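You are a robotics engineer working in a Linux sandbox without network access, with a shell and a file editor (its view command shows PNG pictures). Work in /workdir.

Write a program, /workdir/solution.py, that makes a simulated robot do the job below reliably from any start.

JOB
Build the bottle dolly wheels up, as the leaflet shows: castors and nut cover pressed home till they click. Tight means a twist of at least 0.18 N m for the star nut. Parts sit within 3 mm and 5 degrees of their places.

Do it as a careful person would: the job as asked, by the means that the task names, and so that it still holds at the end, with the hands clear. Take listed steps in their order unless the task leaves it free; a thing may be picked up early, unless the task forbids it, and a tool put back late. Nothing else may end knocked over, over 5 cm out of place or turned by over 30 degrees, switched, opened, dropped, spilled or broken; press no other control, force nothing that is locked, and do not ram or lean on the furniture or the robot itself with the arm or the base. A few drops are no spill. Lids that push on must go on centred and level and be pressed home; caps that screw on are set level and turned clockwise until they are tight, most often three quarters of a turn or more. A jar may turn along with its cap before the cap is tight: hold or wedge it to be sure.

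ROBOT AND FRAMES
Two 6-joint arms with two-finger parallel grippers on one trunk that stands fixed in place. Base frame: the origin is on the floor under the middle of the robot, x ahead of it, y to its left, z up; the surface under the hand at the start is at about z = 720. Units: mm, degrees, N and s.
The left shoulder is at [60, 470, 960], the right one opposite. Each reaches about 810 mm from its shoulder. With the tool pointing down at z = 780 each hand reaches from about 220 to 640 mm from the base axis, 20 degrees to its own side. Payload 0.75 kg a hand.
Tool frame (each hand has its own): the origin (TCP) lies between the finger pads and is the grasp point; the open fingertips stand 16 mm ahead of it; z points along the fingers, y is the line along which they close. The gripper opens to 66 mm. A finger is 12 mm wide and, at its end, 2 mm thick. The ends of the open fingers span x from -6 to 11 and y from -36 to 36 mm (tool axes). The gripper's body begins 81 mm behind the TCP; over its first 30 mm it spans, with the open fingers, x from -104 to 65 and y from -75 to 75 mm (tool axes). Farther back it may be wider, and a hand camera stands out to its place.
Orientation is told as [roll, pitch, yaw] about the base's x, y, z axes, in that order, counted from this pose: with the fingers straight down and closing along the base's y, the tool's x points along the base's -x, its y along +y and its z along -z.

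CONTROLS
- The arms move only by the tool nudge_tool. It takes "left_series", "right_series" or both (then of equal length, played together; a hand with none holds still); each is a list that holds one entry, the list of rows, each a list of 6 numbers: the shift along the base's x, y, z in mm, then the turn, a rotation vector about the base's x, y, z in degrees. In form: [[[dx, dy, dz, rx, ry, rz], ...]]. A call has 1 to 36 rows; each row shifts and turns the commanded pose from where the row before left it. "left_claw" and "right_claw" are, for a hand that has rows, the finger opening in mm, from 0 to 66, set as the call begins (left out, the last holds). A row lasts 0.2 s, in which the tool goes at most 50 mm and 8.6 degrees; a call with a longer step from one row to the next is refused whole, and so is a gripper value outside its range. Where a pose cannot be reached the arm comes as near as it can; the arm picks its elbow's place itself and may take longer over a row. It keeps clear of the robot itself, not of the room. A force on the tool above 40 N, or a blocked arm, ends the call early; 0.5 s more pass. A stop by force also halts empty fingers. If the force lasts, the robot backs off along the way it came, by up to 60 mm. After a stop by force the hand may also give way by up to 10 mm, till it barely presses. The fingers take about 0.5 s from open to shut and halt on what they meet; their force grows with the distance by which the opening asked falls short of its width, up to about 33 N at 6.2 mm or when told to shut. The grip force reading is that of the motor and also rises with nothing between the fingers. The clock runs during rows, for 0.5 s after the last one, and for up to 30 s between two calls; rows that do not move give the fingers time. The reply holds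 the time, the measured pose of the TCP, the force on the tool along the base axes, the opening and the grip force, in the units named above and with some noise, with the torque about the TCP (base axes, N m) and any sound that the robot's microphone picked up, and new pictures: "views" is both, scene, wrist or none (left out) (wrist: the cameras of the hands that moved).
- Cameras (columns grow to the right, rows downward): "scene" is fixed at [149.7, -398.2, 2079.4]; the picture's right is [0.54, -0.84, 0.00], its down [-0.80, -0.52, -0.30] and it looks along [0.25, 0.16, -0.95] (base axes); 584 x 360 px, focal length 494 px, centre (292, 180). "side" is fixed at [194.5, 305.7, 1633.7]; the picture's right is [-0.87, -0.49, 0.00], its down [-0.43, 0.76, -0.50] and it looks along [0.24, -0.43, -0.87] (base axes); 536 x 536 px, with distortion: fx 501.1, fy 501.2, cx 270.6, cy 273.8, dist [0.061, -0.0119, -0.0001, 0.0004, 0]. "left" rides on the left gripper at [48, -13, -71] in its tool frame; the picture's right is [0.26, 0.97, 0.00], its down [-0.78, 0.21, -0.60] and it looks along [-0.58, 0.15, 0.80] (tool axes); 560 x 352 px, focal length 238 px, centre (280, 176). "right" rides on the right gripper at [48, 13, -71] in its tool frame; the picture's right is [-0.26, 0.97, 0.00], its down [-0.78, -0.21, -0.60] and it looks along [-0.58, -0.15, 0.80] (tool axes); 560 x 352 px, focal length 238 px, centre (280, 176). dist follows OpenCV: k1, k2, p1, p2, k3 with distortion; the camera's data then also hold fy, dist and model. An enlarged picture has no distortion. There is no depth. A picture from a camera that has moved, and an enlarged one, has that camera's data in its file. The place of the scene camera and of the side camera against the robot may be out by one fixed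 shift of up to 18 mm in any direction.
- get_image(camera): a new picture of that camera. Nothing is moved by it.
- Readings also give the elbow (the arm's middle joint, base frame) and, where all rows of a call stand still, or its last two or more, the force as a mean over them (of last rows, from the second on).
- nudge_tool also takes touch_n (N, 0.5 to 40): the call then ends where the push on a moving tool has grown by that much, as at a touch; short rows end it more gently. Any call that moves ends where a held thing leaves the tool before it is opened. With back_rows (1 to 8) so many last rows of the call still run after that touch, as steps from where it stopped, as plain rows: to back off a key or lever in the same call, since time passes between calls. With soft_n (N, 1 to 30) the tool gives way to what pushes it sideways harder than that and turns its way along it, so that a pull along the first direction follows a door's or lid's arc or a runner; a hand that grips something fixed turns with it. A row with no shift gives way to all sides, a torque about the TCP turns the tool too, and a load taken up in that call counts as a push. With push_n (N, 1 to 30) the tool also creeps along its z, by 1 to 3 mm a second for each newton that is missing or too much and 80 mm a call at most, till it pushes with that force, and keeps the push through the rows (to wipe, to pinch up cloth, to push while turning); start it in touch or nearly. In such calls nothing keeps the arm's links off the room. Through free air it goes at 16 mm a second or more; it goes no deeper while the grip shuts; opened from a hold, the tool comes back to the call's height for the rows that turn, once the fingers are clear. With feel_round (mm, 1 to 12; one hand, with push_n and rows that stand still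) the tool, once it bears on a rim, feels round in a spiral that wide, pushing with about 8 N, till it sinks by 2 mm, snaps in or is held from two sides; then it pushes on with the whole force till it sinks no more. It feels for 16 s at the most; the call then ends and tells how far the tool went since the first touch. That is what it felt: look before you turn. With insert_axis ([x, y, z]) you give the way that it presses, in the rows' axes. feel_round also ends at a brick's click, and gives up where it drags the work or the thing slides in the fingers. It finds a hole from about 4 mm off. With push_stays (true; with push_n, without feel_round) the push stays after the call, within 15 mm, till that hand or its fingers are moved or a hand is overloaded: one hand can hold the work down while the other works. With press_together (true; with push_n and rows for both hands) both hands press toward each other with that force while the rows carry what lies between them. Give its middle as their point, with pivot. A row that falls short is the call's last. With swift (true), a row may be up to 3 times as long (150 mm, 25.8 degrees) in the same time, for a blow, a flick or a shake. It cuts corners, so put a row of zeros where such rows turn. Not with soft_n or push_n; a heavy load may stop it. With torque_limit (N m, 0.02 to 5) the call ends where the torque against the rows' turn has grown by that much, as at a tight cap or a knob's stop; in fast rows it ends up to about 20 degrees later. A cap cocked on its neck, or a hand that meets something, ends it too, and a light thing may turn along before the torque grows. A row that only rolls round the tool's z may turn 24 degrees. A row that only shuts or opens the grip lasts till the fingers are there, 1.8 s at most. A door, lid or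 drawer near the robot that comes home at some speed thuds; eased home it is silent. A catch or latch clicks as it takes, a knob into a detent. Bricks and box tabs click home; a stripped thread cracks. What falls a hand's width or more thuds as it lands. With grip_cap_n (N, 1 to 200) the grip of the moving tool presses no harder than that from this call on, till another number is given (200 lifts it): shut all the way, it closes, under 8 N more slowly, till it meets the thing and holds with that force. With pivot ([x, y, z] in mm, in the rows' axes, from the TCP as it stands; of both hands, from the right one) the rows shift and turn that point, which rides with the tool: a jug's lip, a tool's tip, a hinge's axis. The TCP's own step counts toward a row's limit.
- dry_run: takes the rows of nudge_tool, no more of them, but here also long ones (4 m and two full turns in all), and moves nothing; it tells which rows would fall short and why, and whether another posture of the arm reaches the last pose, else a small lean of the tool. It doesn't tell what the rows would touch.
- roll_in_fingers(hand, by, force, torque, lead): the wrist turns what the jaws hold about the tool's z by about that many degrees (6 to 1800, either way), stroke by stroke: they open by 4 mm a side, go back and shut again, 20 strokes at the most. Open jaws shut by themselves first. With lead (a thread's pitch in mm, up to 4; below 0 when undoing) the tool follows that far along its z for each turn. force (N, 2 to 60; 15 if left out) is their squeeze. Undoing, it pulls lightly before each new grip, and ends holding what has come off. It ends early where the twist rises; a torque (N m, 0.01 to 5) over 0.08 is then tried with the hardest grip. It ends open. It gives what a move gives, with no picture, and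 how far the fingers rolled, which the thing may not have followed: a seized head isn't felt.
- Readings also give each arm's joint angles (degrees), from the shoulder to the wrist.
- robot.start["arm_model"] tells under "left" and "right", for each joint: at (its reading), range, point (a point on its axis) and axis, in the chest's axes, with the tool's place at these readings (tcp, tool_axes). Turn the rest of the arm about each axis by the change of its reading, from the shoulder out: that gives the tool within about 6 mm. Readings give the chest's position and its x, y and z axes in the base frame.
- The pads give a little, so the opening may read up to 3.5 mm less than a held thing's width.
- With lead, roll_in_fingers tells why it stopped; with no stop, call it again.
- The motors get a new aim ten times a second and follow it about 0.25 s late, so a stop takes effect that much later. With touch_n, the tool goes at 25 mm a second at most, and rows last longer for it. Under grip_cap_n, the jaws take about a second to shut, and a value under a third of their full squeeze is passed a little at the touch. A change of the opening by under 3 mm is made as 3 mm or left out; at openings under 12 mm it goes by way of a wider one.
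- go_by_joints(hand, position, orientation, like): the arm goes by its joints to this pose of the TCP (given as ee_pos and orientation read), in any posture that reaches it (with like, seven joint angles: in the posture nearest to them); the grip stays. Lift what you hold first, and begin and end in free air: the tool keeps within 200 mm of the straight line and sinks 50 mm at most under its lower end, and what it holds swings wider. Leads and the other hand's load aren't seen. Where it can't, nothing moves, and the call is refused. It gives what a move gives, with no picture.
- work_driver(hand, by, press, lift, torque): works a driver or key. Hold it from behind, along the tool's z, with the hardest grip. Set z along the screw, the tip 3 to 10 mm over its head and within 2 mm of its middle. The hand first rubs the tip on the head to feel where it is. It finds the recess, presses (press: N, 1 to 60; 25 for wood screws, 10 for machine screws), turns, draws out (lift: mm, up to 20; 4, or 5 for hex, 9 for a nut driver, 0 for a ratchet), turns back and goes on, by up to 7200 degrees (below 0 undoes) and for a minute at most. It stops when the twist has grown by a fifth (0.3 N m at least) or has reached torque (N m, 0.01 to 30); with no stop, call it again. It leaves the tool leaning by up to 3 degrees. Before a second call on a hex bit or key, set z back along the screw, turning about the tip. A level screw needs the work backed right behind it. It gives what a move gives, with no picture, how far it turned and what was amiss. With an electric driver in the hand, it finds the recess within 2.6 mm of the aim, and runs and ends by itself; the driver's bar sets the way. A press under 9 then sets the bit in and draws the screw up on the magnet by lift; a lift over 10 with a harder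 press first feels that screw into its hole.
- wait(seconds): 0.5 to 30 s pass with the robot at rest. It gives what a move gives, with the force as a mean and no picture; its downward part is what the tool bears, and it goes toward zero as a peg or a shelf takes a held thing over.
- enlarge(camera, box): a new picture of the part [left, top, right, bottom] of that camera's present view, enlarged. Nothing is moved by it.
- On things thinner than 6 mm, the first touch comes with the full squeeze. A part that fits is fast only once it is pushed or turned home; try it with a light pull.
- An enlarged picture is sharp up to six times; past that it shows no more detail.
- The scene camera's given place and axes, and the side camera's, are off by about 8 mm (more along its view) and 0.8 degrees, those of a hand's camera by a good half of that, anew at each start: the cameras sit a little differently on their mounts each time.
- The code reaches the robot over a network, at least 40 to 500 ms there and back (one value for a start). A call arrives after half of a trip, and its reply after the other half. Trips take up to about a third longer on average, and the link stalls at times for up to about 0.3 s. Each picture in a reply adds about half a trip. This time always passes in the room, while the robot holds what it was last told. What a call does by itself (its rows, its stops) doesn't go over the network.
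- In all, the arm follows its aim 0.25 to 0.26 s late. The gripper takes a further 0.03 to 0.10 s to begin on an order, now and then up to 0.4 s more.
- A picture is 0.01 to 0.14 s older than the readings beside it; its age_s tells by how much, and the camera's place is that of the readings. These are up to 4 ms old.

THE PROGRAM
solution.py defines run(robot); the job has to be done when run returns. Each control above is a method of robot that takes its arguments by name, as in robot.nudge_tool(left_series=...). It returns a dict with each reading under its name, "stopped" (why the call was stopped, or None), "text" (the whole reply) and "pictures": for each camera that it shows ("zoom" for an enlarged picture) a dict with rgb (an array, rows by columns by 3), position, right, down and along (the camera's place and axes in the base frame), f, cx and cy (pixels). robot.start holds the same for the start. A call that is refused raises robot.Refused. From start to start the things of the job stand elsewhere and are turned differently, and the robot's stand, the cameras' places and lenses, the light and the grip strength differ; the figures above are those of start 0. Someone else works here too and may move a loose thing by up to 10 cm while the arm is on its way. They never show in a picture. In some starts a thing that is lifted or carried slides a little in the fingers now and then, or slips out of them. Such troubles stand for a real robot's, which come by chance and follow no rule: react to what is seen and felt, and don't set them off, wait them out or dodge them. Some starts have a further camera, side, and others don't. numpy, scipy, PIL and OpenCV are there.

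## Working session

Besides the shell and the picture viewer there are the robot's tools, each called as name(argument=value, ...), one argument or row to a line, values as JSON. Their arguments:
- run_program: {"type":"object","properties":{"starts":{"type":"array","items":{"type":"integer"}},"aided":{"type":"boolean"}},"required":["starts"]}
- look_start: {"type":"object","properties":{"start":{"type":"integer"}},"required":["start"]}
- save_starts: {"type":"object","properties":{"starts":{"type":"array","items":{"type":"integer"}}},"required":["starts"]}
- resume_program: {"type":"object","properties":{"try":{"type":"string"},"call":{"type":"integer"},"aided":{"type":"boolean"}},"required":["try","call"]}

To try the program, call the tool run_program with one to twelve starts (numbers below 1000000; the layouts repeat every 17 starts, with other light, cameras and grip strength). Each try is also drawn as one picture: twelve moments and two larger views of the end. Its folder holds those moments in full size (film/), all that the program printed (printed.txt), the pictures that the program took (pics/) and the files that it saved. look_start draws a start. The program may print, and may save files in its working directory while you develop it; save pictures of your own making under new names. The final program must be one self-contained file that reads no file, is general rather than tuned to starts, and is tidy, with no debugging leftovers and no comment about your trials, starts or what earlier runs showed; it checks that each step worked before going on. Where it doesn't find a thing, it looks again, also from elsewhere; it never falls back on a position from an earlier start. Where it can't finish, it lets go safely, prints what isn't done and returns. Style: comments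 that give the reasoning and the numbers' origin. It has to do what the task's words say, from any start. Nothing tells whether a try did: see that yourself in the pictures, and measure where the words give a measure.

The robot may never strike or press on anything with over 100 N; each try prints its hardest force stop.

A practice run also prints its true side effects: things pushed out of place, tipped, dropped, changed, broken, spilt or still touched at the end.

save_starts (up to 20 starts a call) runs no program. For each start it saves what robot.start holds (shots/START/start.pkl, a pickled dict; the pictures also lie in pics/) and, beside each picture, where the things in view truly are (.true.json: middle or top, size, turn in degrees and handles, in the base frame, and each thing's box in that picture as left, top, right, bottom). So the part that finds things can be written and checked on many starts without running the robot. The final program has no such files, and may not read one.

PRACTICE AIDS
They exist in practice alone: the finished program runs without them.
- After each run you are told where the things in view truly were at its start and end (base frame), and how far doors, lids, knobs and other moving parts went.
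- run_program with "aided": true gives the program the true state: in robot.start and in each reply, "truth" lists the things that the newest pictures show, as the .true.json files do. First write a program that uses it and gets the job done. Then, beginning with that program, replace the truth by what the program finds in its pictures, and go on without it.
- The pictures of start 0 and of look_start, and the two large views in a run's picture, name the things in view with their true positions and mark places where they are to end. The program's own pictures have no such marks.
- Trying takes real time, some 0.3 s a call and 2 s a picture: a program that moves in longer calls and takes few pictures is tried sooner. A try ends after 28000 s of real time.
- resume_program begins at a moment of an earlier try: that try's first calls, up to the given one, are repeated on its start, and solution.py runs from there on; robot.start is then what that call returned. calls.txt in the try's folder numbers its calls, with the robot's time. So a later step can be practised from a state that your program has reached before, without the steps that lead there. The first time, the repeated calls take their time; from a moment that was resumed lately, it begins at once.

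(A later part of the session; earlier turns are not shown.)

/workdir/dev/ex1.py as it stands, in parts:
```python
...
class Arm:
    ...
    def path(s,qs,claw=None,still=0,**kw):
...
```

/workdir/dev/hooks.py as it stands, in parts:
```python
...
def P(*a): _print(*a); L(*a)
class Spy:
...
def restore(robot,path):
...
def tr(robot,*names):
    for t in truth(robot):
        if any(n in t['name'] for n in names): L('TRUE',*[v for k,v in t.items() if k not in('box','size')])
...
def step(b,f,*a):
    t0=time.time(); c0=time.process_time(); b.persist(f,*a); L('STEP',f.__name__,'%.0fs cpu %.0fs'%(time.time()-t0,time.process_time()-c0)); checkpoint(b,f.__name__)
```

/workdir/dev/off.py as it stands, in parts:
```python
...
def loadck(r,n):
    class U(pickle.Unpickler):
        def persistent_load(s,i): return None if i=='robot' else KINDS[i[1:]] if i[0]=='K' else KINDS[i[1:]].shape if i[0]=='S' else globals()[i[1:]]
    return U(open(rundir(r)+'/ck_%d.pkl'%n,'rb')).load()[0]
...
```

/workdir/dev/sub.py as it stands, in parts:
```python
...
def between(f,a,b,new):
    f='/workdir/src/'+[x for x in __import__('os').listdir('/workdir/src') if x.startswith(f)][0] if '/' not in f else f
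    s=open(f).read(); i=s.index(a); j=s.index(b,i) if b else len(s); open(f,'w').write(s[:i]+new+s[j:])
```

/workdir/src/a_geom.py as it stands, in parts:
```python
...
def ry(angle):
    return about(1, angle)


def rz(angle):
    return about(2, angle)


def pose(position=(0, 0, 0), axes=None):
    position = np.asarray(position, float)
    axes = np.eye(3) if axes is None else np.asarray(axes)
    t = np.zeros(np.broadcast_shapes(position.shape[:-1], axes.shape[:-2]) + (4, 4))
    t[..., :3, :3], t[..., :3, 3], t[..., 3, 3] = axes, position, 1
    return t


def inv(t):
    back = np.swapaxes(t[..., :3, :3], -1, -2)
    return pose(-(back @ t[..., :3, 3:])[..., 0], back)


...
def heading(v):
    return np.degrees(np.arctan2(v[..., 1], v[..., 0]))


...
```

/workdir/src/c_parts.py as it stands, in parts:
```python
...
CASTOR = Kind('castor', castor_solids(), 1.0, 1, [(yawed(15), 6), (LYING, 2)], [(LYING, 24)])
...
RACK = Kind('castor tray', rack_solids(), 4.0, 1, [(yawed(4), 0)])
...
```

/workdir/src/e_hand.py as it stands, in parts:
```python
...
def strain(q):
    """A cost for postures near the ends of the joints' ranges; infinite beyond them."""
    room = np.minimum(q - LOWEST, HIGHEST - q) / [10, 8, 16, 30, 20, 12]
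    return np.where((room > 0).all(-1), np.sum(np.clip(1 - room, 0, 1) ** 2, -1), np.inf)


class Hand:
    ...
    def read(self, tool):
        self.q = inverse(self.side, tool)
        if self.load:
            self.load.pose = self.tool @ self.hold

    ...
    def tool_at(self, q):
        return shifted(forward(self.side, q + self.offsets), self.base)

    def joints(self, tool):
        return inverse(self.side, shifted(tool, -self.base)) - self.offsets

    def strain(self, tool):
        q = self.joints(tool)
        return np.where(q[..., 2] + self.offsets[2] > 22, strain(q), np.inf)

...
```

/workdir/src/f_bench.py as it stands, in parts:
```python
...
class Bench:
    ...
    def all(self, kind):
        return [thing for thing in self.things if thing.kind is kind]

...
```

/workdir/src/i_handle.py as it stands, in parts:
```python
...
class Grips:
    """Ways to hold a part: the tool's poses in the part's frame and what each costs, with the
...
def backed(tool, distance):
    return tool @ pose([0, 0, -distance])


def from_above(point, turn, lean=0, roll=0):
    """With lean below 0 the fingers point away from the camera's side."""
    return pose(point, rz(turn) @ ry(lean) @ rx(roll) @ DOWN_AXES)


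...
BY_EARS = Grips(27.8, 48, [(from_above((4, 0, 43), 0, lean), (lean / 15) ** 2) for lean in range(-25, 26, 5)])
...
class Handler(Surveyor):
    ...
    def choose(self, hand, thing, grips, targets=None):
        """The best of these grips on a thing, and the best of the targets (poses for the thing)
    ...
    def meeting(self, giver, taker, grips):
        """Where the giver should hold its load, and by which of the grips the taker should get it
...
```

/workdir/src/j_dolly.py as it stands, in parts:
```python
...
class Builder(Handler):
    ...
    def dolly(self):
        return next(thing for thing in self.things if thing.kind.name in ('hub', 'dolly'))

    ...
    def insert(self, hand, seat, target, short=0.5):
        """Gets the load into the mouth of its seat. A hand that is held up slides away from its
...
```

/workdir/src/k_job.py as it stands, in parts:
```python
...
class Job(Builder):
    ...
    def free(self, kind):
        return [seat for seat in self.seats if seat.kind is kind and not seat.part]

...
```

```bash
cd /workdir; cat src/k_job.py; cat dev/hooks.py dev/build.py dev/lg.sh dev/m3.py dev/m9.py dev/sub.py dev/fits.py
```

```text
# ---------------------------------------------------------------------------------------------
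# The job, in the leaflet's order. Each step starts from whatever state it finds, so that it can
# simply be called again after a setback.
# ---------------------------------------------------------------------------------------------

PARTS = {ARM: 5, PLATE: 1, NUT: 1, COVER: 1, CASTOR: 5}
PITCH = 2.5  # of the stud's thread, as measured
TIGHT = 0.27  # N m: half as much again as the task asks, for the error of the reading


class Job(Builder):
    def __init__(self, robot):
        super().__init__(robot)
        # An arm enters between the hub's wedges, whose tops are 21.4 above the slot's floor. The nut
        # sinks by only 1.5 before its thread holds it up, so it has to be well centred instead.
        self.seats = [Seat(ARM, self.hub, pose(axes=rz(72 * k)) @ pose([ARM_RADIUS, 0, 0]), 21.4, 17.2,
                           point=(-46.2, 0, 5.2)) for k in range(5)]
        self.seats += [Seat(PLATE, self.hub, pose(DECK * UP), 24, 19.8),
                       Seat(NUT, self.hub, pose((DECK + 15) * UP), 9, 10, slack=1.7)]
        self.relay = None
        self.vacated = []  # places in the tray that arms have left

    def free(self, kind):
        return [seat for seat in self.seats if seat.kind is kind and not seat.part]

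    def take_stock(self, near=()):
        """Finds whatever is not yet known, or has been lost near these squares."""
        self.search(RACK, 1, [(430, -380, 170)])
        self.search(TRAY, 1, [(430, 230, 170)])
        rack, tray = self.all(RACK)[0], self.all(TRAY)[0]
        for kind, count in PARTS.items():
            if kind is CASTOR:  # fallen castors have rolled round the block
                likely = [(*place(rack.pose, (x, y, 0))[:2], 115) for x in (160, -60) for y in (110, -110)]
            else:
                likely = [(*(tray if kind is ARM else rack).centre[:2], 140)]
            self.search(kind, count - len(self.mounted(kind)), list(near) or likely)
        # The leaflet stands behind the castor tray and whatever lay beyond it.
        if not near:
            far = max(place(inv(rack.pose) @ t.pose, t.shape.hull)[:, 0].max() for t in [rack] + self.all(CASTOR))
            self.wall, self.floor = rack.pose @ pose([far + 12, 60, 0]), TABLE

    def find_again(self, thing):
        """Finds a thing that was dropped or moved. Someone else moves a thing by 10 cm at the most."""
        near = [(*thing.centre[:2], 130)]
        if thing is self.dolly:
            others = [t for t in self.things if t is not thing]
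            self.things = list(others)
            try:
                self.search(thing.kind, 1, near)
                thing.pose = thing.kind.nearest_twin(self.things[-1].pose, thing.pose)
            finally:
                self.things = others + [thing]
            return
        hand = min((h for h in (self.left, self.right) if not h.load), key=lambda h: np.linalg.norm(h.tool[:3, 3] - thing.centre))
        for seat in self.free(thing.kind):  # it may have fallen onto its seat
            if np.linalg.norm(self.misfit(thing, seat)[:2]) < 12:
                thing.pose = self.target(seat, thing.pose)
                if self.inspect(hand, thing, thorough=True):
                    return
        self.things.remove(thing)
        self.take_stock(near)

    def site_hub(self):
        hand, hub, spot = self.right, self.dolly, self.best_spot()
        if not hand.load and np.linalg.norm(spot - hub.pose[:3, 3]) < 12:
            return
        targets = [pose(spot, rz(heading(hub.pose[:3, 0]) + turn)) for turn in range(-60, 61, 15)]
        if not hand.load:
            self.park(self.left)
            self.grasp(hand, [hub], BY_STUD, targets)
            self.lift(hand, 25)
        self.put_down(hand, min(targets, key=lambda target: hand.strain(target @ inv(hand.hold))))
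        if not self.inspect(hand, hub):
            raise Lost(hub)

    def bearing(self, hand, seat):
        """How far round the dolly a seat is from facing a hand's shoulder."""
        centre = self.dolly.pose[:3, 3]
        return wrap(heading(self.target(seat)[:3, 3] - centre) - heading(SHOULDERS[hand.side] - centre))

    def effort(self, hand, seat, grips, frame):
        """How strained a hand is at a seat when the dolly has the pose frame: with its load, or
        else with the best of these grips."""
        tools, costs = (inv(hand.hold)[None], 0) if hand.load else (grips.tools, grips.costs)
        turns = (0,) if seat.kind.repeats == 1 else np.arange(0, 360, 30)
        ends = frame @ seat.bearer.pose @ seat.at @ pose(axes=rz(turns))[:, None] @ tools
        return np.min(hand.strain(ends) + hand.strain(shifted(ends, 50 * UP)) + costs)

    def swing_dolly(self, turn):
        """Takes the dolly by an arm, slides it to its best spot and turns it by up to this much."""
        dolly = self.dolly
        grips = Grips(30, 44, [(arm.pose @ tool, cost) for arm in self.mounted(ARM)
                               for tool, cost in zip(BY_WAIST.tools, BY_WAIST.costs)])
        for most in (108, 72, 36):
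            goal = pose(self.best_spot(), rz(np.clip(turn, -most, most)) @ dolly.pose[:3, :3])
            choices = [(self.choose(hand, dolly, grips, [goal]), hand) for hand in (self.left, self.right) if not hand.load]
            for _, hand in sorted((c for c in choices if c[0]), key=lambda c: c[0][0]):
                self.park(self.other(hand))
                self.grasp(hand, [dolly], grips, [goal])
                hand.load = None
                self.slide(hand, goal)
                self.let_go(hand)
                if not self.inspect(hand, dolly):
                    raise Lost(dolly)
                return
        raise Setback('the dolly cannot be turned')

    def offer(self, hand, kind, grips):
        """The free seat that a hand can best fill; the dolly is moved if there is none."""
        seats = self.free(kind)
        for seat in seats:
            if any(self.engaged(thing, seat) for thing in self.all(kind)):
                return seat
        for _ in range(5):
            efforts = [self.effort(hand, seat, grips, self.dolly.pose) for seat in seats]
            if min(efforts) < 2:
                return seats[np.argmin(efforts + np.abs([self.bearing(hand, seat) for seat in seats]) / 1000)]
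            if not self.mounted(ARM):
                self.site_hub()
                continue
            spot, axes = self.best_spot(), self.dolly.pose[:3, :3]
            self.swing_dolly(min(range(-180, 180, 6), key=lambda turn: abs(turn) / 150 + min(
                self.effort(hand, seat, grips, pose(spot, rz(turn) @ axes)) for seat in seats)))
        raise Setback(f'no seat for the {kind.name} is in reach')

    def fetch(self, hand, seat, grips, things=None):
        """Gets a part for a seat into the fingers. One that is part way onto its seat is taken
        where it is."""
        if not hand.load:
            self.park(self.other(hand))
            things = [t for t in self.all(seat.kind) if self.engaged(t, seat)] or things or self.all(seat.kind)
            turns = (0,) if seat.kind.repeats == 1 else range(0, 360, 30)
            self.grasp(hand, things, grips, [self.target(seat) @ pose(axes=rz(turn)) for turn in turns])
            if not self.engaged(hand.load, seat):
                self.vacated += [hand.load.pose] * (seat.kind is ARM)
                self.lift(hand)

    def bring_nearer(self, hand):
        """Moves an arm that is too far off for a proper grip to a place that another has left."""
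        if not hand.load:
            places = [p for p in self.vacated if self.vacant(ARM.shape, p)]
            if not places:
                raise Setback('no arm is in reach')
            self.relay = self.grasp(hand, self.all(ARM), ANYHOW, places[:2])
            self.lift(hand)
        self.put_down(hand, self.relay)

    def lay_arm(self):
        """Lays an arm on its peg, and with it turns the hub so that the next slot is in reach."""
        hand = self.left
        if hand.load and hand.grips is ANYHOW:
            self.bring_nearer(hand)
        seat = self.offer(hand, ARM, BY_SIDES)
        try:
            self.fetch(hand, seat, BY_SIDES)
        except NoGrip:
            self.bring_nearer(hand)
            self.fetch(hand, seat, BY_SIDES)
        arm = hand.load
        self.insert(hand, seat, self.target(seat), short=1.5)
        self.lower(hand, seat)
        turns = [self.bearing(hand, other) for other in self.free(ARM) if other is not seat]
        turn = min(turns, key=abs) if turns else 0
        self.slide(hand, pose(self.best_spot(), rz(np.clip(turn, -36, 36) - turn) @ self.dolly.pose[:3, :3]))
        self.let_go(hand)
        self.confirm(hand, arm, seat)
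        self.seats.append(Seat(CASTOR, seat.part, pose([SOCKET_X, 0, DECK - STEM]), STEM, STEM - 4.5))

    def lay_plate(self):
        hand = self.right
        seat = self.offer(hand, PLATE, BY_BOSS)
        self.fetch(hand, seat, BY_BOSS)
        plate = hand.load
        self.insert(hand, seat, self.handiest(hand, seat))
        self.lower(hand, seat)
        self.let_go(hand)
        self.confirm(hand, plate, seat)

    def twist(self, hand, seat, span, push):
        """Turns the held nut clockwise by up to span, and returns whether it got tight. The hand
        bears down, so that friction holds the dolly; that gives some 0.5 N m before the dolly turns
        along, and so spares the thread. A nut that runs free reads up to 0.15 N m, the wrist's friction."""
        axis, tool, angle, torques = self.target(seat)[:3, 3], hand.tool, 0, [0.15]
        while angle < span:
            excess = torques[-1] - min(np.median(torques), 0.2)
            angles = np.linspace(angle, min(angle + (12 if excess > 0.12 else 40), span), 6)
            path = [shifted(turned(tool, -a * UP, axis), -PITCH * a / 360 * UP) for a in angles]
            hand.check(hand.press(path, push + 8 * (excess > 0.12), pace=20))
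            angle, torques = angles[-1], torques + [hand.moment[2]]
            if min(torques[-2:]) - min(np.median(torques), 0.2) > TIGHT:
                return True
        return False

    def screw_nut(self):
        hand, (nut,) = self.right, self.all(NUT)
        seat = self.offer(hand, NUT, UPRIGHT)
        if not self.engaged(nut, seat):
            # A nut that lay near the robot is held aslant. Its thread is only started that way.
            self.fetch(hand, seat, BY_FLANGE)
            self.insert(hand, seat, self.handiest(hand, seat, -140))
            self.twist(hand, seat, 60, 9)
        for _ in range(7):  # it takes three turns, and the wrist makes nearly one at a time
            if hand.load:
                self.let_go(hand, 25)
            rolls = hand.joints(nut.pose @ UPRIGHT.tools)[:, 5]
            wound_back = Grips(UPRIGHT.girth, UPRIGHT.opening, zip(UPRIGHT.tools, np.abs(rolls + 155) / 20))
            self.grasp(hand, [nut], wound_back)
            self.measure_hold(hand)
            if not self.sight(hand, seat) or np.linalg.norm(self.misfit(nut, seat)[:2]) > 4:
                raise Setback('the star nut is not on the stud')
            if self.twist(hand, seat, 160 - hand.q[5], 16):
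                self.let_go(hand)
                self.confirm(hand, nut, seat)
                self.seats.append(Seat(COVER, seat.part, pose(14.5 * UP), 6.5, 4.3, slack=2.5))
                return
        raise Setback('the star nut does not get tight')

    def snap_in(self, hand, seat, grips, things=None):
        """Puts a part on its seat and presses it home."""
        if not seat.clicked:
            self.fetch(hand, seat, grips, things)
            self.insert(hand, seat, self.handiest(hand, seat))
            self.bear_on(hand, seat, inv(hand.hold))
            self.let_go(hand)
        part = min(self.all(seat.kind), key=lambda thing: np.linalg.norm(self.misfit(thing, seat)[:3]))
        if not seat.clicked:
            raise Setback(f'the {part.kind.name} does not click')
        self.confirm(hand, part, seat)

    def fit_cover(self):
        self.snap_in(self.right, self.offer(self.right, COVER, UPRIGHT), BY_RIM)

    def next_castor(self):
        """The castor that is the least trouble, the hand that picks it up, and its grips. One that
        lies can only be taken by its stem, and must then be passed to the other hand."""
        options = []
        for hand, castor in itertools.product((self.left, self.right), self.all(CASTOR)):
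            begun = [seat for seat in self.free(CASTOR) if self.engaged(castor, seat)]
            for grips, fitter, trouble in ((BY_EARS, hand, 0), (BY_STEM, self.other(hand), 6)):
                choice = self.choose(hand, castor, grips)
                if choice:
                    effort = min(self.effort(fitter, seat, BY_EARS, self.dolly.pose) for seat in self.free(CASTOR))
                    options.append((choice[0] + trouble + 8 * (effort >= 2) - 100 * len(begun), castor, hand, grips))
        if not options:
            raise NoGrip('no castor can be gripped as it lies')
        return min(options, key=lambda option: option[0])[1:]

    def fit_castor(self):
        holder = next((hand for hand in (self.left, self.right) if hand.load), None)
        castor, hand, grips = (holder.load, holder, holder.grips) if holder else self.next_castor()
        fitter = hand if grips is BY_EARS else self.other(hand)
        seat = self.offer(fitter, CASTOR, BY_EARS)
        if grips is BY_STEM:
            if not hand.load:
                self.park(fitter)
                self.grasp(hand, [castor], BY_STEM)
                self.lift(hand)
            self.hand_over(hand, BY_EARS)
        self.snap_in(fitter, seat, BY_EARS, [castor])

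    def handiest(self, hand, seat, roll=0):
        """A seat's pose; for a round part, turned so that the wrist is nearest to a roll."""
        targets = self.target(seat) @ pose(axes=rz((0,) if seat.kind.repeats == 1 else np.arange(0, 360, 5)))
        tools = targets @ inv(hand.hold)
        return targets[np.argmin(hand.strain(tools) + np.abs(hand.joints(tools)[:, 5] - roll) / 100)]

    def persist(self, step, *arguments):
        """Tries a step till it works, finding again whatever gets lost on the way."""
        lost = []
        for attempts_left in range(5, -1, -1):
            try:
                while lost:
                    self.find_again(lost[-1])
                    lost.pop()
                return step(*arguments)
            except Setback as setback:
                if not attempts_left:
                    raise
                if isinstance(setback, Lost) and setback.thing not in lost:
                    lost.append(setback.thing)


# ======================= dev hooks =======================
import pickle,time,os,sys
np.set_printoptions(linewidth=200,suppress=True,precision=2)
_LOG=open('dev.log','w'); _S=dict(n=0,t=0,pic=0,truth=None,keep=[])
def L(*a): print('[%d %.0f]'%(_S['n'],_S['t']),*a,file=_LOG,flush=True)
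_print=print
def P(*a): _print(*a); L(*a)
class Spy:
    def __init__(s,robot): s._r=robot; s.start=robot.start; s.Refused=robot.Refused
    def __getattr__(s,name):
        f=getattr(s._r,name)
        def g(**kw):
            r=f(**kw); _S['n']+=1; _S['t']=r.get('t',_S['t']); _S['last']=r
            _S['z']=_S.get('z',0)+(name=='enlarge')
            for l in r.get('text','').split('\n'):
                if name not in('enlarge','get_image') and not l.startswith(('left','right','t:','chest')) and l.strip(): L('TEXT',l[:200])
            if name not in('enlarge','get_image'):
                side='left' if 'left_series' in kw or kw.get('hand')=='left' else 'right'
                extra={k:v for k,v in kw.items() if not k.endswith('series')}
                rows=np.array(kw.get(side+'_series',[[[0]*6]])[0])
                L('  ',name[:5],side[0],len(rows),rows.sum(0).round(1),extra or '','->',r.get(side+'_ee_pos'),'F',r.get(side+'_wrist_force'),'M',r.get(side+'_moment'),'w',r.get(side+'_grip_width'),r.get('stopped') or '')
            return r
        return g
def draw(pic,shape,T,col=(255,0,0),im=None):
    if im is None: im=pic.rgb.copy()
    i=shape.visible_edges(place(inv(T),pic.pose[:3,3])); Q=place(T,shape.points[i])
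    for u,ok in zip(pic.project(Q),pic.shows(Q)):
        if abs(u).max()<5000 and ok: cv2.circle(im,tuple(np.round(u*16).astype(int)),9,col,-1,cv2.LINE_AA,4)
    return im
def shot(pic,shape,s,tag):
    os.makedirs('fits',exist_ok=True); _S['pic']+=1
    im=draw(pic,shape,s.pose); txt='%d %s e%.2f c%.2f s%.2f'%(_S['n'],tag,s.edges,s.colour,s.seen)
    cv2.putText(im,txt,(4,22),0,0.75,(0,0,0),4);cv2.putText(im,txt,(4,22),0,0.75,(255,255,0),2)
    cv2.imwrite('fits/%03d_%s.jpg'%(_S['pic'],tag.replace(' ','_')),im[...,::-1])
    L('fit#%d'%_S['pic'],tag,'e%.2f c%.2f s%.2f'%(s.edges,s.colour,s.seen),place(s.pose,shape.centre).round(1),'yaw %.1f tilt %.1f'%(heading(s.pose[:3,0]),angle_between(s.pose[:3,2],UP)),'px/mm %.1f'%pic.scale(place(s.pose,shape.centre)))
KINDS={k.name:k for k in list(globals().values()) if isinstance(k,Kind)}
def _name(shape): return next((k.name.split()[-1] for k in KINDS.values() if k.shape is shape),'dolly')
_ex=Lookout.examine
def _examine(self,picture,shape,*a,**k):
    s=_ex(self,picture,shape,*a,**k); shot(picture,shape,s,_name(shape)); return s
Lookout.examine=_examine
_pi=Picture.__init__
def _pinit(self,data,camera,blockers=()):
    _pi(self,data,camera,blockers); self.call=_S['n']
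    with open('cams.pkl','ab') as f: pickle.dump((_S['n'],_S.get('z',0),camera,[(FINGERS.index(s),w) for s,w in blockers if s in FINGERS]),f)
Picture.__init__=_pinit
_ca=Calibration.add
def _cadd(self,*a):
    _ca(self,*a)
    if len(self.reads)>=9: L('cal',self.guess,'sd',np.sqrt(np.diag(self.covariance)),'misfit %.2f'%self.misfit)
Calibration.add=_cadd
class _Pk(pickle.Pickler):
    def persistent_id(s,o):
        if isinstance(o,Spy): return 'robot'
        if isinstance(o,Kind) and o.name in KINDS: return 'K'+o.name
        if isinstance(o,Shape): return next(('S'+k.name for k in KINDS.values() if k.shape is o),None)
        if isinstance(o,type) and o.__name__ in globals() and globals()[o.__name__] is o and o.__module__==Spy.__module__: return 'C'+o.__name__
def checkpoint(job,tag):
    with open('ck_%d.pkl'%_S['n'],'wb') as f: _Pk(f).dump((job,{k:_S[k] for k in('n','t','pic')}))
    L('CHECKPOINT',tag,_S['n'])
def restore(robot,path):
    class U(pickle.Unpickler):
        def persistent_load(s,i): return robot if i=='robot' else KINDS[i[1:]] if i[0]=='K' else KINDS[i[1:]].shape if i[0]=='S' else globals()[i[1:]]
    job,st=U(open(path,'rb')).load(); _S.update(st)
    for s in job.seats:
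        if not hasattr(s,'entered'): s.entered,s.slack=(s.mouth+1,1.7) if s.kind is NUT else (s.mouth-4.2,4)
        if not hasattr(s,'clicked'):
            s.clicked=False
            if s.kind is COVER: s.entered,s.slack=4.3,2.5
    for h in(job.left,job.right):
        if not hasattr(h,'clicked'): h.clicked=False
    if not hasattr(job.right,'bias'):
        for m in job.members: m.pose=pose([*m.pose[:2,3],27*(m.kind is PLATE)],rz(heading(m.pose[:3,0])))
        job.rebuild() if len(job.members)>1 else None
    for h in(job.left,job.right):
        if not hasattr(h,'bias'):
            d=h.given_mount[:3,3]-LENSES[h.side]; h.bias=camera_pose(h.lens)[:3,:3]@h.given_mount[:3,:3].T@d
            h.given_mount=shifted(h.given_mount,-d); h.mount=shifted(h.mount,-d)
            if h.load: h.hold=shifted(h.hold,-d)
        if h.side+'_ee_pos' in robot.start: h.take(robot.start)
    return job
def truth(robot):
    return robot.get_image(camera='scene').get('truth') or []
_tk=Builder.track
def _track(self,hand,seat):
    global fit
    f=fit
    def g(view,shape,*a,**k):
        s=f(view,shape,*a,**k); shot(view,shape,s,'t_'+_name(shape)); return s
    fit=g
    try: r=_tk(self,hand,seat)
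    finally: fit=f
    if hand.load and hand.load.kind is seat.kind: L('mis',self.misfit(hand.load,seat))
    return r
Builder.track=_track
def tr(robot,*names):
    for t in truth(robot):
        if any(n in t['name'] for n in names): L('TRUE',*[v for k,v in t.items() if k not in('box','size')])
_se=Builder.seated
def _seated(self,thing,seat):
    r=_se(self,thing,seat); L('SEATED',thing.kind.name,r,offset(thing.pose,self.target(seat,thing.pose),thing.shape.centre)); return r
Builder.seated=_seated
_en=Builder.enter
def _enter(self,hand,seat,target,aside):
    l=self.lift; got=[]
    def lf(*a): got.append(self.misfit(hand.load,seat)); l(*a)
    self.lift=lf
    try: r=_en(self,hand,seat,target,aside)
    finally: del self.lift
    L('ENTER',seat.kind.name,aside,r,got[0] if got else self.misfit(hand.load,seat)); return r
Builder.enter=_enter
_si=Setback.__init__
def _sinit(self,*a): _si(self,*a); L('SETBACK',*a)
Setback.__init__=_sinit
def trace(cls,*names):
    for n in names:
        def w(f,n=n):
            def g(self,*a,**k):
                L('>',n,*[x.side if isinstance(x,Hand) else x.kind.name for x in a if isinstance(x,(Hand,Thing,Seat))]); r=f(self,*a,**k)
                if isinstance(r,(bool,np.bool_)): L('<',n,r)
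                return r
            return g
        setattr(cls,n,w(getattr(cls,n)))
trace(Job,'grasp','take_aim','slide','let_go','put_down','confirm','find_again','swing_dolly','bring_nearer','hand_over','bear_on')
_st=Hand.line_up
def _settle(self,tool,way,d,point=(0,0,0),*a,**k):
    r=_st(self,tool,way,d,point,*a,**k); L('lined up',offset(tool,self.tool,np.array(point,float)),'step',r); return r
Hand.line_up=_settle
_sh=Hand.shift
def _shift(self,*a,**k):
    t=self.tool; r=_sh(self,*a,**k); L('shifted',offset(self.tool,t,np.zeros(3))); return r
Hand.shift=_shift
def step(b,f,*a):
    t0=time.time(); c0=time.process_time(); b.persist(f,*a); L('STEP',f.__name__,'%.0fs cpu %.0fs'%(time.time()-t0,time.process_time()-c0)); checkpoint(b,f.__name__)
import sys,glob
src=''.join(open(f).read() for f in sorted(glob.glob('/workdir/src/*.py')))
for f in sys.argv[1:]: src+=open(f if '/' in f else f'/workdir/dev/{f}.py').read()
open('/workdir/solution.py','w').write(src); compile(src,'solution.py','exec'); print(src.count('\n'),'lines')
#!/bin/bash
# lg.sh RUNPREFIX FROM TO [exclude-regex]
d=$(ls -d /workdir/runs/$1* | tail -1)
awk -F'[][ ]' -v a=${2:-0} -v b=${3:-99999} '$2>=a && $2<=b' $d/dev.log | sed 's/  */ /g; s/ px\/mm.*//; s/^\[\([0-9]*\) [0-9]*\]/\1/; s/nudge \(. [0-9]*\) \[[^]]*\]/\1/' | grep -Ev "${4:-shifted|t_hub|^[0-9]* . 7 }" | cut -c1-${W:-130}

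def run(robot):
    robot=Spy(robot); b=Job(robot)
    try:
        step(b,b.calibrate,b.right); step(b,b.take_stock); step(b,b.site_hub); step(b,b.calibrate,b.left)
        while b.free(ARM): step(b,b.lay_arm)
        step(b,b.lay_plate)
    except Setback as e: P('gave up',e)

def run(robot):
    robot=Spy(robot); b=restore(robot,'/workdir/runs/034_start6/ck_662.pkl'); h=b.right
    cs=b.all(CASTOR); out=[]
    up=min(cs,key=lambda c:np.linalg.norm(c.centre[:2]-[385,-352]))
    for c,n in [(up,12)]+[(c,4) for c in cs if c.tilt>40]:
        axes=np.array([rz(y)@ry(l)@DOWN_AXES for y in range(-180,180,15) for l in (-50,-35,-20,0,20,35)])
        tools=pose(c.centre-75*axes[:,:,2],axes); ok=[t for t in tools[h.strain(tools)<2] if b.room(h,h.joints(t),66)>=ROOM]
        eyes=unit(np.array([(t@h.mount)[:3,3]-c.centre for t in ok])); pick=[int(np.argmin(eyes[:,2]))]
        while len(pick)<n: pick.append(int(np.argmin((eyes@eyes[pick].T).max(1))))
        for k in sorted(pick,key=lambda k:h.joints(ok[k])[5]):
            try: b.go(h,h.joints(ok[k]),2,66)
            except Setback: continue
            p=h.picture(c.surround(4)); s=b.examine(p,c.shape,[c.pose],LOOSE,c); out.append((_S['n'],c is up,s.pose,s.edges))
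    pickle.dump(out,open('views.pkl','wb'))
def sub(f,a,b,n=1):
    f='/workdir/src/'+[x for x in __import__('os').listdir('/workdir/src') if x.startswith(f)][0] if '/' not in f else f
    s=open(f).read(); assert s.count(a)==n,(f,a,s.count(a)); open(f,'w').write(s.replace(a,b))
def between(f,a,b,new):
    f='/workdir/src/'+[x for x in __import__('os').listdir('/workdir/src') if x.startswith(f)][0] if '/' not in f else f
    s=open(f).read(); i=s.index(a); j=s.index(b,i) if b else len(s); open(f,'w').write(s[:i]+new+s[j:])
import sys,glob,cv2,numpy as np
run=sorted(glob.glob('/workdir/runs/%s*'%sys.argv[1]))[-1]; F=sorted(glob.glob(run+'/fits/*.jpg'))
want=eval(sys.argv[2]) if len(sys.argv)>2 else None
F=[f for f in F if want is None or (want in f if isinstance(want,str) else int(f.split('/')[-1].split('_')[0]) in want)]
cols=int(sys.argv[3]) if len(sys.argv)>3 else 6; W=min(1700//cols,840); H=W*352//560
M=np.zeros(((len(F)+cols-1)//cols*H,cols*W,3),np.uint8)
for k,f in enumerate(F): M[k//cols*H:k//cols*H+H,k%cols*W:k%cols*W+W]=cv2.resize(cv2.imread(f),(W,H),interpolation=cv2.INTER_AREA if W<560 else cv2.INTER_CUBIC)
cv2.imwrite('/workdir/view/a.png',M); print(run,len(F))
```

```bash
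cd /workdir; cat > /tmp/e.py <<'E'
import sys; sys.path.insert(0,'/workdir/dev')
from sub import *
between('i_',"BY_STEM = Grips(","\n\nclass Handler",'''# The gripper leans away from the wheel, if at all, to leave room there for the other hand.
BY_STEM = Grips(11, 32, [(pose((0, 0, 5), rz(around) @ ry(90)) @ backed(from_above((0, 0, 0), turn, side * lean), short),
                          (lean / 20) ** 2 + (short - 5) / 5)
                         for around in range(0, 360, 10) for turn, side in ((0, 1), (180, -1))
                         for lean in (0, 15, 30) for short in (5, 9)])
''')
E
python3 /tmp/e.py; cat dev/off.py; cat dev/t12.py
```

```text
import os,sys,glob,json
_cwd=os.getcwd(); os.chdir('/tmp')
exec(''.join(open(f).read() for f in sorted(glob.glob('/workdir/src/*.py')))+open('/workdir/dev/hooks.py').read())
os.chdir(_cwd)
def rundir(r): return sorted(glob.glob('/workdir/runs/%s*'%r))[-1]
def zoomdata(r,n):
    d=json.load(open(rundir(r)+'/pics/%03d_zoom.json'%n)); d['rgb']=cv2.imread(rundir(r)+'/pics/%03d_zoom.png'%n)[...,::-1].copy(); return d
def loadck(r,n):
    class U(pickle.Unpickler):
        def persistent_load(s,i): return None if i=='robot' else KINDS[i[1:]] if i[0]=='K' else KINDS[i[1:]].shape if i[0]=='S' else globals()[i[1:]]
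    return U(open(rundir(r)+'/ck_%d.pkl'%n,'rb')).load()[0]
def sheet(ims,cols,fn='/workdir/view/a.png',sc=1):
    if sc!=1: ims=[cv2.resize(i,None,fx=sc,fy=sc,interpolation=cv2.INTER_AREA if sc<1 else cv2.INTER_CUBIC) for i in ims]
    H=max(i.shape[0] for i in ims); W=max(i.shape[1] for i in ims)
    M=np.zeros(((len(ims)+cols-1)//cols*H,cols*W,3),np.uint8)
    for k,im in enumerate(ims): M[k//cols*H:k//cols*H+im.shape[0],k%cols*W:k%cols*W+im.shape[1]]=im
    cv2.imwrite(fn,M[...,::-1])
def cams(r):
    out={}
    with open(rundir(r)+'/cams.pkl','rb') as f:
        while True:
            try: n,z,c,fi=pickle.load(f); out[n]=(z,c,fi)
            except EOFError: return out
def pic_of(r,n):
    C=cams(r); z,c,fi=C[n]; z-=min(v[0] for v in C.values())-1; F=sorted(glob.glob(rundir(r)+'/pics/*_zoom.json'),key=lambda f:int(os.path.basename(f).split('_')[0]))
    f=F[len(F)-len(C)+z-1]
    return Picture(zoomdata(r,int(os.path.basename(f).split('_')[0])),c,[(FINGERS[k],w) for k,w in fi])
def wire(pic,shape,T,im,col=(0,255,0)):
    for u in pic.project(place(T,shape.points[shape.visible_edges(place(inv(T),pic.pose[:3,3]))])):
        if abs(u).max()<5000: cv2.circle(im,tuple(np.round(u*16).astype(int)),12,col,-1,cv2.LINE_AA,4)
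    return im
exec(open('/workdir/dev/off.py').read())
b=loadck('034_start6',662); h=b.right
for c in b.all(CASTOR):
    t=time.time(); ch=b.choose(h,c,BY_STEM); e=b.choose(h,c,BY_EARS); print(c.centre,round(c.tilt),'ears',e and round(e[0],2),'stem',ch and round(ch[0],2),'%.1fs'%(time.time()-t))
    if ch and c.tilt>40:
        print(ch[1][:3]); h.load,h.hold,h.width=c,inv(ch[1]),11; t=time.time(); q,g=b.meeting(h,b.left,BY_EARS); T=h.tool_at(q)@h.hold
        print('meet',q,b.left.joints(T@g),T[:3,3],T[:3,2],time.time()-t); h.load=None
c=b.all(CASTOR)[0]
for turn in (0,180):
  for lean in (-30,0,30):
    for around in (0,90,180,270):
        g=pose((0,0,5),rz(around)@ry(90))@backed(from_above((0,0,0),turn,lean),5); h.load,h.hold,h.width=c,inv(g),11
        try:
            q,g2=b.meeting(h,b.left,BY_EARS); T=h.tool_at(q)@h.hold; ql=b.left.joints(T@g2)
            print(turn,lean,around,'angle %.0f'%angle_between(g[:3,2],g2[:3,2]),T[:3,3],q.round(0),ql.round(0),'%.2f %.2f'%(strain(q),strain(ql)))
        except Setback: print(turn,lean,around,'none')
```

```bash
cd /workdir; cat > dev/t12.py <<'E'
exec(open('/workdir/dev/off.py').read())
b=loadck('034_start6',662); h=b.right
print('rack',b.all(RACK)[0].pose[:3,3],heading(b.all(RACK)[0].pose[:3,0]),'wall',b.wall[:3,3],'dolly',b.dolly.pose[:3,3])
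for c in b.all(CASTOR):
    t=time.time(); ch=b.choose(h,c,BY_STEM); e=b.choose(h,c,BY_EARS); print(c.centre,round(c.tilt),'ears',e and round(e[0],2),'stem',ch and round(ch[0],2),'%.1fs'%(time.time()-t))
    if ch and c.tilt>40:
        print(c.pose[:3]); T=c.pose@ch[1]; print('tool',T[:3],h.joints(T),h.strain(T),h.strain(backed(T,55)))
        h.load,h.hold,h.width=c,inv(ch[1]),11; t=time.time(); q,g=b.meeting(h,b.left,BY_EARS); T=h.tool_at(q)@h.hold
        print('meet',q,b.left.joints(T@g),T[:3,3],T[:3,2],time.time()-t); h.load=None
E
python3 dev/t12.py
```

```text
rack [ 344.68 -350.92  721.8 ] -0.4256190968011541 wall [ 570.93 -290.57  719.89] dolly [401.74 -75.91 720.63]
[ 523.78 -265.64  743.46] 74 ears None stem None 2.0s
[ 389.85 -290.95  761.85] 1 ears 0.18 stem None 0.1s
[ 527.11 -373.91  739.06] 85 ears None stem 6.14 1.1s
[[   0.72   -0.32    0.62  498.7 ]
 [  -0.52    0.34    0.78 -397.56]
 [  -0.46   -0.88    0.08  740.16]]
tool [[   0.7     0.72    0.03  501.51]
 [   0.5    -0.52    0.69 -399.86]
 [   0.51   -0.46   -0.72  747.08]] [-8.44 45.58 96.11 53.79 57.83 91.54] 0.0 0.0
meet [38.54 46.75 84.72 82.72 46.12 81.43] [-31.01  47.37  85.46 -85.63  58.83  17.23] [420.  -0. 810.] [0.17 0.88 0.43] 0.26024889945983887
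[ 459.53 -383.81  761.95] 1 ears 0.15 stem None 0.1s
[ 389.78 -352.73  761.84] 1 ears 0.2 stem None 0.1s
```

```bash
cd /workdir; cat > dev/m10.py <<'E'

def run(robot):
    robot=Spy(robot); b=restore(robot,'/workdir/runs/034_start6/ck_662.pkl'); b.relay=None
    try:
        while b.free(CASTOR): step(b,b.fit_castor); tr(robot,'castor')
    except Setback as e: P('gave up',e)
E
python3 dev/build.py hooks m10
```

```text
2170 lines
```

resume_program(
  try="034_start6",
  call=662,
  aided=true,
)

```text
start 6: the program ran to its end; ended at 1273 s after 231 calls; force stops 0; side effects: none; picture: runs/037_start6/film.png
truly, at the start (base frame, mm): dolly hub middle [393.0, -65.0, 745.0], turned 80.0 degrees; dolly arm middle [250.0, 179.0, 736.0], turned -76.0 degrees; dolly arm middle [304.0, 193.0, 736.0], turned -76.0 degrees; dolly arm middle [359.0, 207.0, 736.0], turned -76.0 degrees; dolly arm middle [413.0, 220.0, 736.0], turned -76.0 degrees; dolly arm middle [467.0, 234.0, 736.0], turned -76.0 degrees; clamp plate middle [277.0, -301.0, 731.0], turned -48.0 degrees; star nut middle [238.0, -412.0, 734.0], turned -90.0 degrees; nut cover middle [308.0, -412.0, 729.0], turned -90.0 degrees; castor middle [385.0, -290.0, 755.0], turned 0.0 degrees; castor middle [385.0, -352.0, 755.0], turned 0.0 degrees; castor middle [519.0, -270.0, 741.0], turned 50.0 degrees; castor middle [521.0, -376.0, 738.0], turned -36.0 degrees; castor middle [455.0, -383.0, 755.0], turned 0.0 degrees; second castor wheel middle [393.0, -352.0, 778.0], turned to -0.0 degrees (shut 0.0, open 360.0); first castor wheel middle [393.0, -290.0, 778.0], turned to 0.0 degrees (shut 0.0, open 360.0)
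truly, at the end (base frame, mm): dolly hub middle [412.0, -71.0, 746.0], turned -96.0 degrees; dolly arm middle [335.0, -115.0, 733.0], turned -151.0 degrees; dolly arm middle [347.0, -11.0, 733.0], turned 137.0 degrees; dolly arm middle [500.0, -80.0, 733.0], turned -5.0 degrees; dolly arm middle [448.0, 10.0, 733.0], turned 67.0 degrees; dolly arm middle [430.0, -158.0, 733.0], turned -78.0 degrees; clamp plate middle [412.0, -71.0, 754.0], turned 34.0 degrees; star nut middle [412.0, -71.0, 772.0], turned 143.0 degrees; nut cover middle [412.0, -71.0, 783.0], turned 29.0 degrees; castor middle [309.0, 24.0, 759.0], turned 137.0 degrees; castor middle [552.0, -85.0, 759.0], turned -5.0 degrees; castor middle [517.0, -271.0, 740.0], turned 49.0 degrees; castor middle [522.0, -373.0, 734.0], turned -26.0 degrees; castor middle [290.0, -140.0, 759.0], turned -153.0 degrees; fourth castor wheel middle [538.0, -356.0, 734.0], turned to -37.0 degrees (shut 0.0, open 360.0); third castor wheel middle [537.0, -258.0, 739.0], turned to -12.3 degrees (shut 0.0, open 360.0)
truly, parts that move: second castor wheel turns from 0 (shut) to 360 (open) degrees: -0 at the start, -0 to 0.1 on the way, 0.1 at the end; first castor wheel turns from 0 (shut) to 360 (open) degrees: 0 at the start, -0.9 to 0 on the way, -0.9 at the end; third castor wheel turns from 0 (shut) to 360 (open) degrees: -18.4 at the start, -18.4 to -12.3 on the way, -12.3 at the end; fifth castor wheel turns from 0 (shut) to 360 (open) degrees: 0 at the start, -0.2 to 0.1 on the way, -0.2 at the end; fourth castor wheel turns from 0 (shut) to 360 (open) degrees: -37 at the start, -37 to -37 on the way, -37 at the end
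gave up no castor can be gripped as it lies
```

```bash
cd /workdir; W=150 dev/lg.sh 037 | grep -E "STEP|ENTER|SEATED|SETBACK|TEXT|CHECK|> " | head -100
```

```text
662 > grasp right
663 r 9 {'right_claw': 66.0} -> [473.4, -348.4, 844.6] F [5.8, 2.9, -1.5] M [-0.04, 0.05, -0.08] w 66.0 
666 r 12 {'right_claw': 48.0} -> [457.9, -382.9, 830.5] F [4.3, 1.1, -1.4] M [0.01, 0.06, 0.05] w 47.9 
670 r 8 -> [457.0, -382.0, 770.1] F [-0.5, -1.1, 1.1] M [-0.01, 0.06, 0.09] w 47.9 
671 r 1 {'right_claw': 0.0} -> [456.9, -381.5, 770.0] F [0.2, -1.0, 2.9] M [-0.05, 0.03, -0.04] w 26.9 
672 r 8 -> [457.8, -381.3, 810.9] F [-0.3, 0.1, -4.1] M [0.0, -0.03, -0.01] w 26.9 
673 > take_aim right castor
674 r 24 -> [282.1, -0.8, 822.0] F [0.3, 0.7, 0.7] M [-0.1, -0.03, -0.07] w 26.9 
677 r 1 -> [267.1, -28.3, 812.2] F [3.4, 5.7, -2.0] M [0.0, 0.03, 0.05] w 26.9 
684 r 8 -> [270.8, -26.1, 796.0] F [-0.9, -2.2, 1.1] M [-0.06, -0.04, 0.02] w 26.9 
689 r 6 -> [268.2, -24.8, 792.7] F [-3.0, -4.9, 15.0] M [-0.41, 0.01, 0.02] w 26.9 
690 r 6 -> [268.2, -24.6, 804.9] F [-0.5, -0.9, -3.1] M [0.04, -0.04, -0.01] w 26.9 
691 ENTER castor [-0.5 0. ] False [ 0.85 0.97 21.28 0.75 -0.06 0.01]
697 r 8 -> [268.2, -24.4, 794.4] F [-1.7, -3.4, 1.1] M [0.01, 0.05, 0.04] w 26.9 
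701 r 8 -> [267.2, -26.0, 796.6] F [-0.1, -1.7, 1.5] M [-0.06, 0.04, -0.01] w 26.9 
705 r 6 -> [265.3, -26.4, 783.1] F [0.6, 0.6, 1.7] M [-0.07, -0.01, 0.01] w 26.9 
707 ENTER castor [-0.5 0. ] True [ 1.49 -0.82 11.19 0.49 -0.44 -0.02]
707 > bear_on right castor
708 r 4 -> [263.7, -31.2, 776.0] F [1.6, 1.6, 3.2] M [0.12, -0.05, -0.01] w 26.9 
709 TEXT heard: snap
709 r 5 -> [264.2, -30.9, 774.5] F [-1.1, -2.2, 18.7] M [0.14, 0.09, 0.0] w 26.9 
709 > let_go right
710 r 5 -> [264.4, -30.9, 774.8] F [0.3, 1.6, -2.9] M [0.22, -0.17, -0.04] w 26.9 
711 r 1 {'right_claw': 42.9} -> [264.7, -31.0, 775.0] F [1.7, 2.9, -1.5] M [-0.01, 0.05, -0.01] w 42.8 
712 > confirm right castor castor
714 SEATED castor False [ 1.9 -0.7 2.83 -0.08 0.99 -1.37]
715 r 4 {'right_claw': 66.0} -> [236.9, -25.0, 878.4] F [1.9, 5.6, -1.4] M [0.07, 0.03, 0.04] w 65.8 
717 SEATED castor False [ 1.8 -0.26 2.79 -0.24 0.62 -1.86]
717 SETBACK lost track of the castor
717 > find_again castor
718 r 3 {'right_claw': 66.0} -> [239.8, -26.4, 853.6] F [0.8, 1.0, 0.2] M [-0.04, 0.02, 0.0] w 65.8 
720 > confirm right castor castor
722 SEATED castor False [ 1.46 -0.38 3. -0.5 0.82 -1.94]
723 r 5 {'right_claw': 66.0} -> [223.8, 5.8, 864.0] F [-0.3, -6.0, -0.2] M [-0.04, 0.01, -0.01] w 65.8 
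725 SEATED castor True [-0.55 1.18 1.53 0.24 0.72 -2.27]
725 STEP fit_castor 229s cpu 14s
725 CHECKPOINT fit_castor 725
726 > grasp right
727 r 12 {'right_claw': 66.0} -> [392.4, -310.8, 842.7] F [4.0, 3.6, -1.2] M [-0.06, 0.05, 0.07] w 65.8 
730 r 14 {'right_claw': 48.0} -> [385.8, -348.9, 829.1] F [4.5, 2.0, -1.5] M [-0.06, 0.04, 0.08] w 47.8 
733 r 8 -> [387.0, -350.0, 768.5] F [0.8, 0.9, 1.1] M [-0.02, 0.06, 0.01] w 47.8 
734 r 1 {'right_claw': 0.0} -> [387.4, -349.9, 768.3] F [0.8, 0.7, 3.3] M [0.04, 0.07, 0.01] w 27.0 
735 r 8 -> [386.6, -349.6, 806.5] F [-0.7, -0.7, -3.7] M [-0.01, -0.05, -0.01] w 27.0 
736 > take_aim right castor
737 r 11 -> [455.4, -203.1, 817.5] F [-4.0, -3.6, 0.6] M [0.04, -0.04, 0.03] w 27.0 
740 r 1 -> [488.7, -189.5, 810.3] F [-5.8, -2.9, 0.1] M [0.0, -0.01, -0.04] w 27.0 
746 r 5 -> [489.8, -187.3, 781.6] F [-0.7, -0.5, 1.1] M [-0.04, 0.08, 0.05] w 27.0 
748 ENTER castor [-0.5 0. ] True [ 0.84 -0.07 10.69 0.21 -0.17 0.1 ]
748 > bear_on right castor
749 r 5 -> [486.4, -189.9, 773.1] F [-1.4, 0.5, 4.8] M [0.13, -0.12, 0.04] w 27.0 
750 r 5 -> [486.7, -189.3, 772.3] F [-1.8, -2.0, 18.4] M [-0.04, 0.02, -0.02] w 27.0 
751 r 4 -> [486.9, -189.2, 772.1] F [-1.3, -0.9, 24.0] M [0.02, 0.19, 0.0] w 27.0 
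752 TEXT heard: snap
752 r 4 -> [486.7, -189.3, 771.0] F [1.6, 1.8, 31.5] M [-0.07, 0.02, 0.02] w 27.0 
752 > let_go right
753 r 8 -> [486.6, -189.6, 772.5] F [-4.2, -3.0, -2.8] M [0.07, -0.43, -0.1] w 27.0 
754 r 1 {'right_claw': 43.0} -> [486.4, -189.3, 772.6] F [-1.2, -0.2, 0.5] M [0.0, 0.02, -0.01] w 43.2 
755 > confirm right castor castor
760 r 4 {'right_claw': 66.0} -> [503.2, -211.7, 877.2] F [1.9, 1.4, -2.7] M [-0.05, 0.03, -0.07] w 66.0 
762 SEATED castor False [-3.08 -9.13 1.34 -0.29 -0.24 -0.41]
762 SETBACK lost track of the castor
762 > find_again castor
763 r 3 {'right_claw': 66.0} -> [501.2, -198.2, 852.0] F [-2.9, -1.7, 0.8] M [-0.02, 0.04, 0.07] w 66.0 
765 > confirm right castor castor
770 r 6 {'right_claw': 66.0} -> [496.7, -228.6, 871.4] F [6.5, 2.0, -0.9] M [-0.05, 0.05, -0.04] w 66.0 
774 SETBACK lost track of the castor
774 > find_again castor
775 r 3 {'right_claw': 66.0} -> [496.1, -211.7, 851.2] F [-1.8, -1.0, 2.1] M [-0.06, 0.02, 0.11] w 66.0 
777 > confirm right castor castor
782 r 8 {'right_claw': 66.0} -> [507.1, -258.5, 856.6] F [-1.0, 0.8, 1.7] M [-0.03, -0.12, 0.06] w 66.0 
784 SEATED castor False [ 1.27 -2.24 3.89 3.51 3.03 0.38]
784 SETBACK lost track of the castor
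784 > find_again castor
785 r 4 {'right_claw': 66.0} -> [496.0, -223.8, 842.2] F [5.7, 1.8, -1.8] M [0.03, 0.02, 0.08] w 66.0 
787 > confirm right castor castor
789 SEATED castor False [ 1.94 -2.27 2.96 -0.06 0.33 0.44]
790 r 6 {'right_claw': 66.0} -> [484.0, -195.0, 875.7] F [-4.1, -3.5, -0.8] M [0.08, -0.05, 0.05] w 66.0 
792 SEATED castor False [ 1.23 -0.19 2.95 -0.42 -0.38 0.82]
792 SETBACK lost track of the castor
792 > find_again castor
793 r 4 {'right_claw': 66.0} -> [489.4, -213.1, 845.4] F [4.3, 2.7, -1.9] M [-0.03, 0.05, -0.04] w 66.0 
795 > confirm right castor castor
797 SEATED castor False [ 1.67 -1.16 2.03 -0.14 0.04 0.83]
800 SEATED castor False [-0.08 -0.66 2.52 -0.49 0.27 0.36]
800 SETBACK lost track of the castor
800 > find_again castor
801 r 5 {'right_claw': 66.0} -> [475.0, -219.5, 846.0] F [-1.5, 0.0, 1.3] M [-0.04, 0.01, 0.1] w 66.0 
803 > confirm right castor castor
805 SEATED castor True [ 0.43 -1.01 2.11 -0.46 0.26 0.24]
805 STEP fit_castor 272s cpu 43s
805 CHECKPOINT fit_castor 805
806 > grasp right
807 r 5 {'right_claw': 66.0} -> [404.0, -300.1, 849.8] F [4.4, 2.0, -1.1] M [0.03, -0.05, -0.1] w 66.0 
810 r 10 {'right_claw': 48.0} -> [369.5, -287.5, 827.4] F [3.0, 2.5, -3.0] M [-0.01, 0.04, -0.07] w 47.9 
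813 r 8 -> [383.0, -288.3, 769.2] F [-3.1, -1.0, 2.7] M [-0.03, 0.01, 0.02] w 47.9 
814 r 1 {'right_claw': 0.0} -> [384.9, -288.7, 769.3] F [-3.1, -1.4, 4.1] M [-0.01, 0.07, 0.0] w 27.0 
815 r 8 -> [385.6, -288.4, 811.1] F [-0.3, -0.1, -3.3] M [0.04, -0.04, -0.03] w 27.0 
816 > take_aim right castor
817 r 17 -> [356.5, 62.2, 820.2] F [0.3, -0.6, 1.2] M [-0.08, 0.03, -0.04] w 27.0 
822 r 3 -> [330.9, 61.4, 814.2] F [5.6, 7.2, -2.1] M [-0.01, 0.04, 0.07] w 27.0 
```

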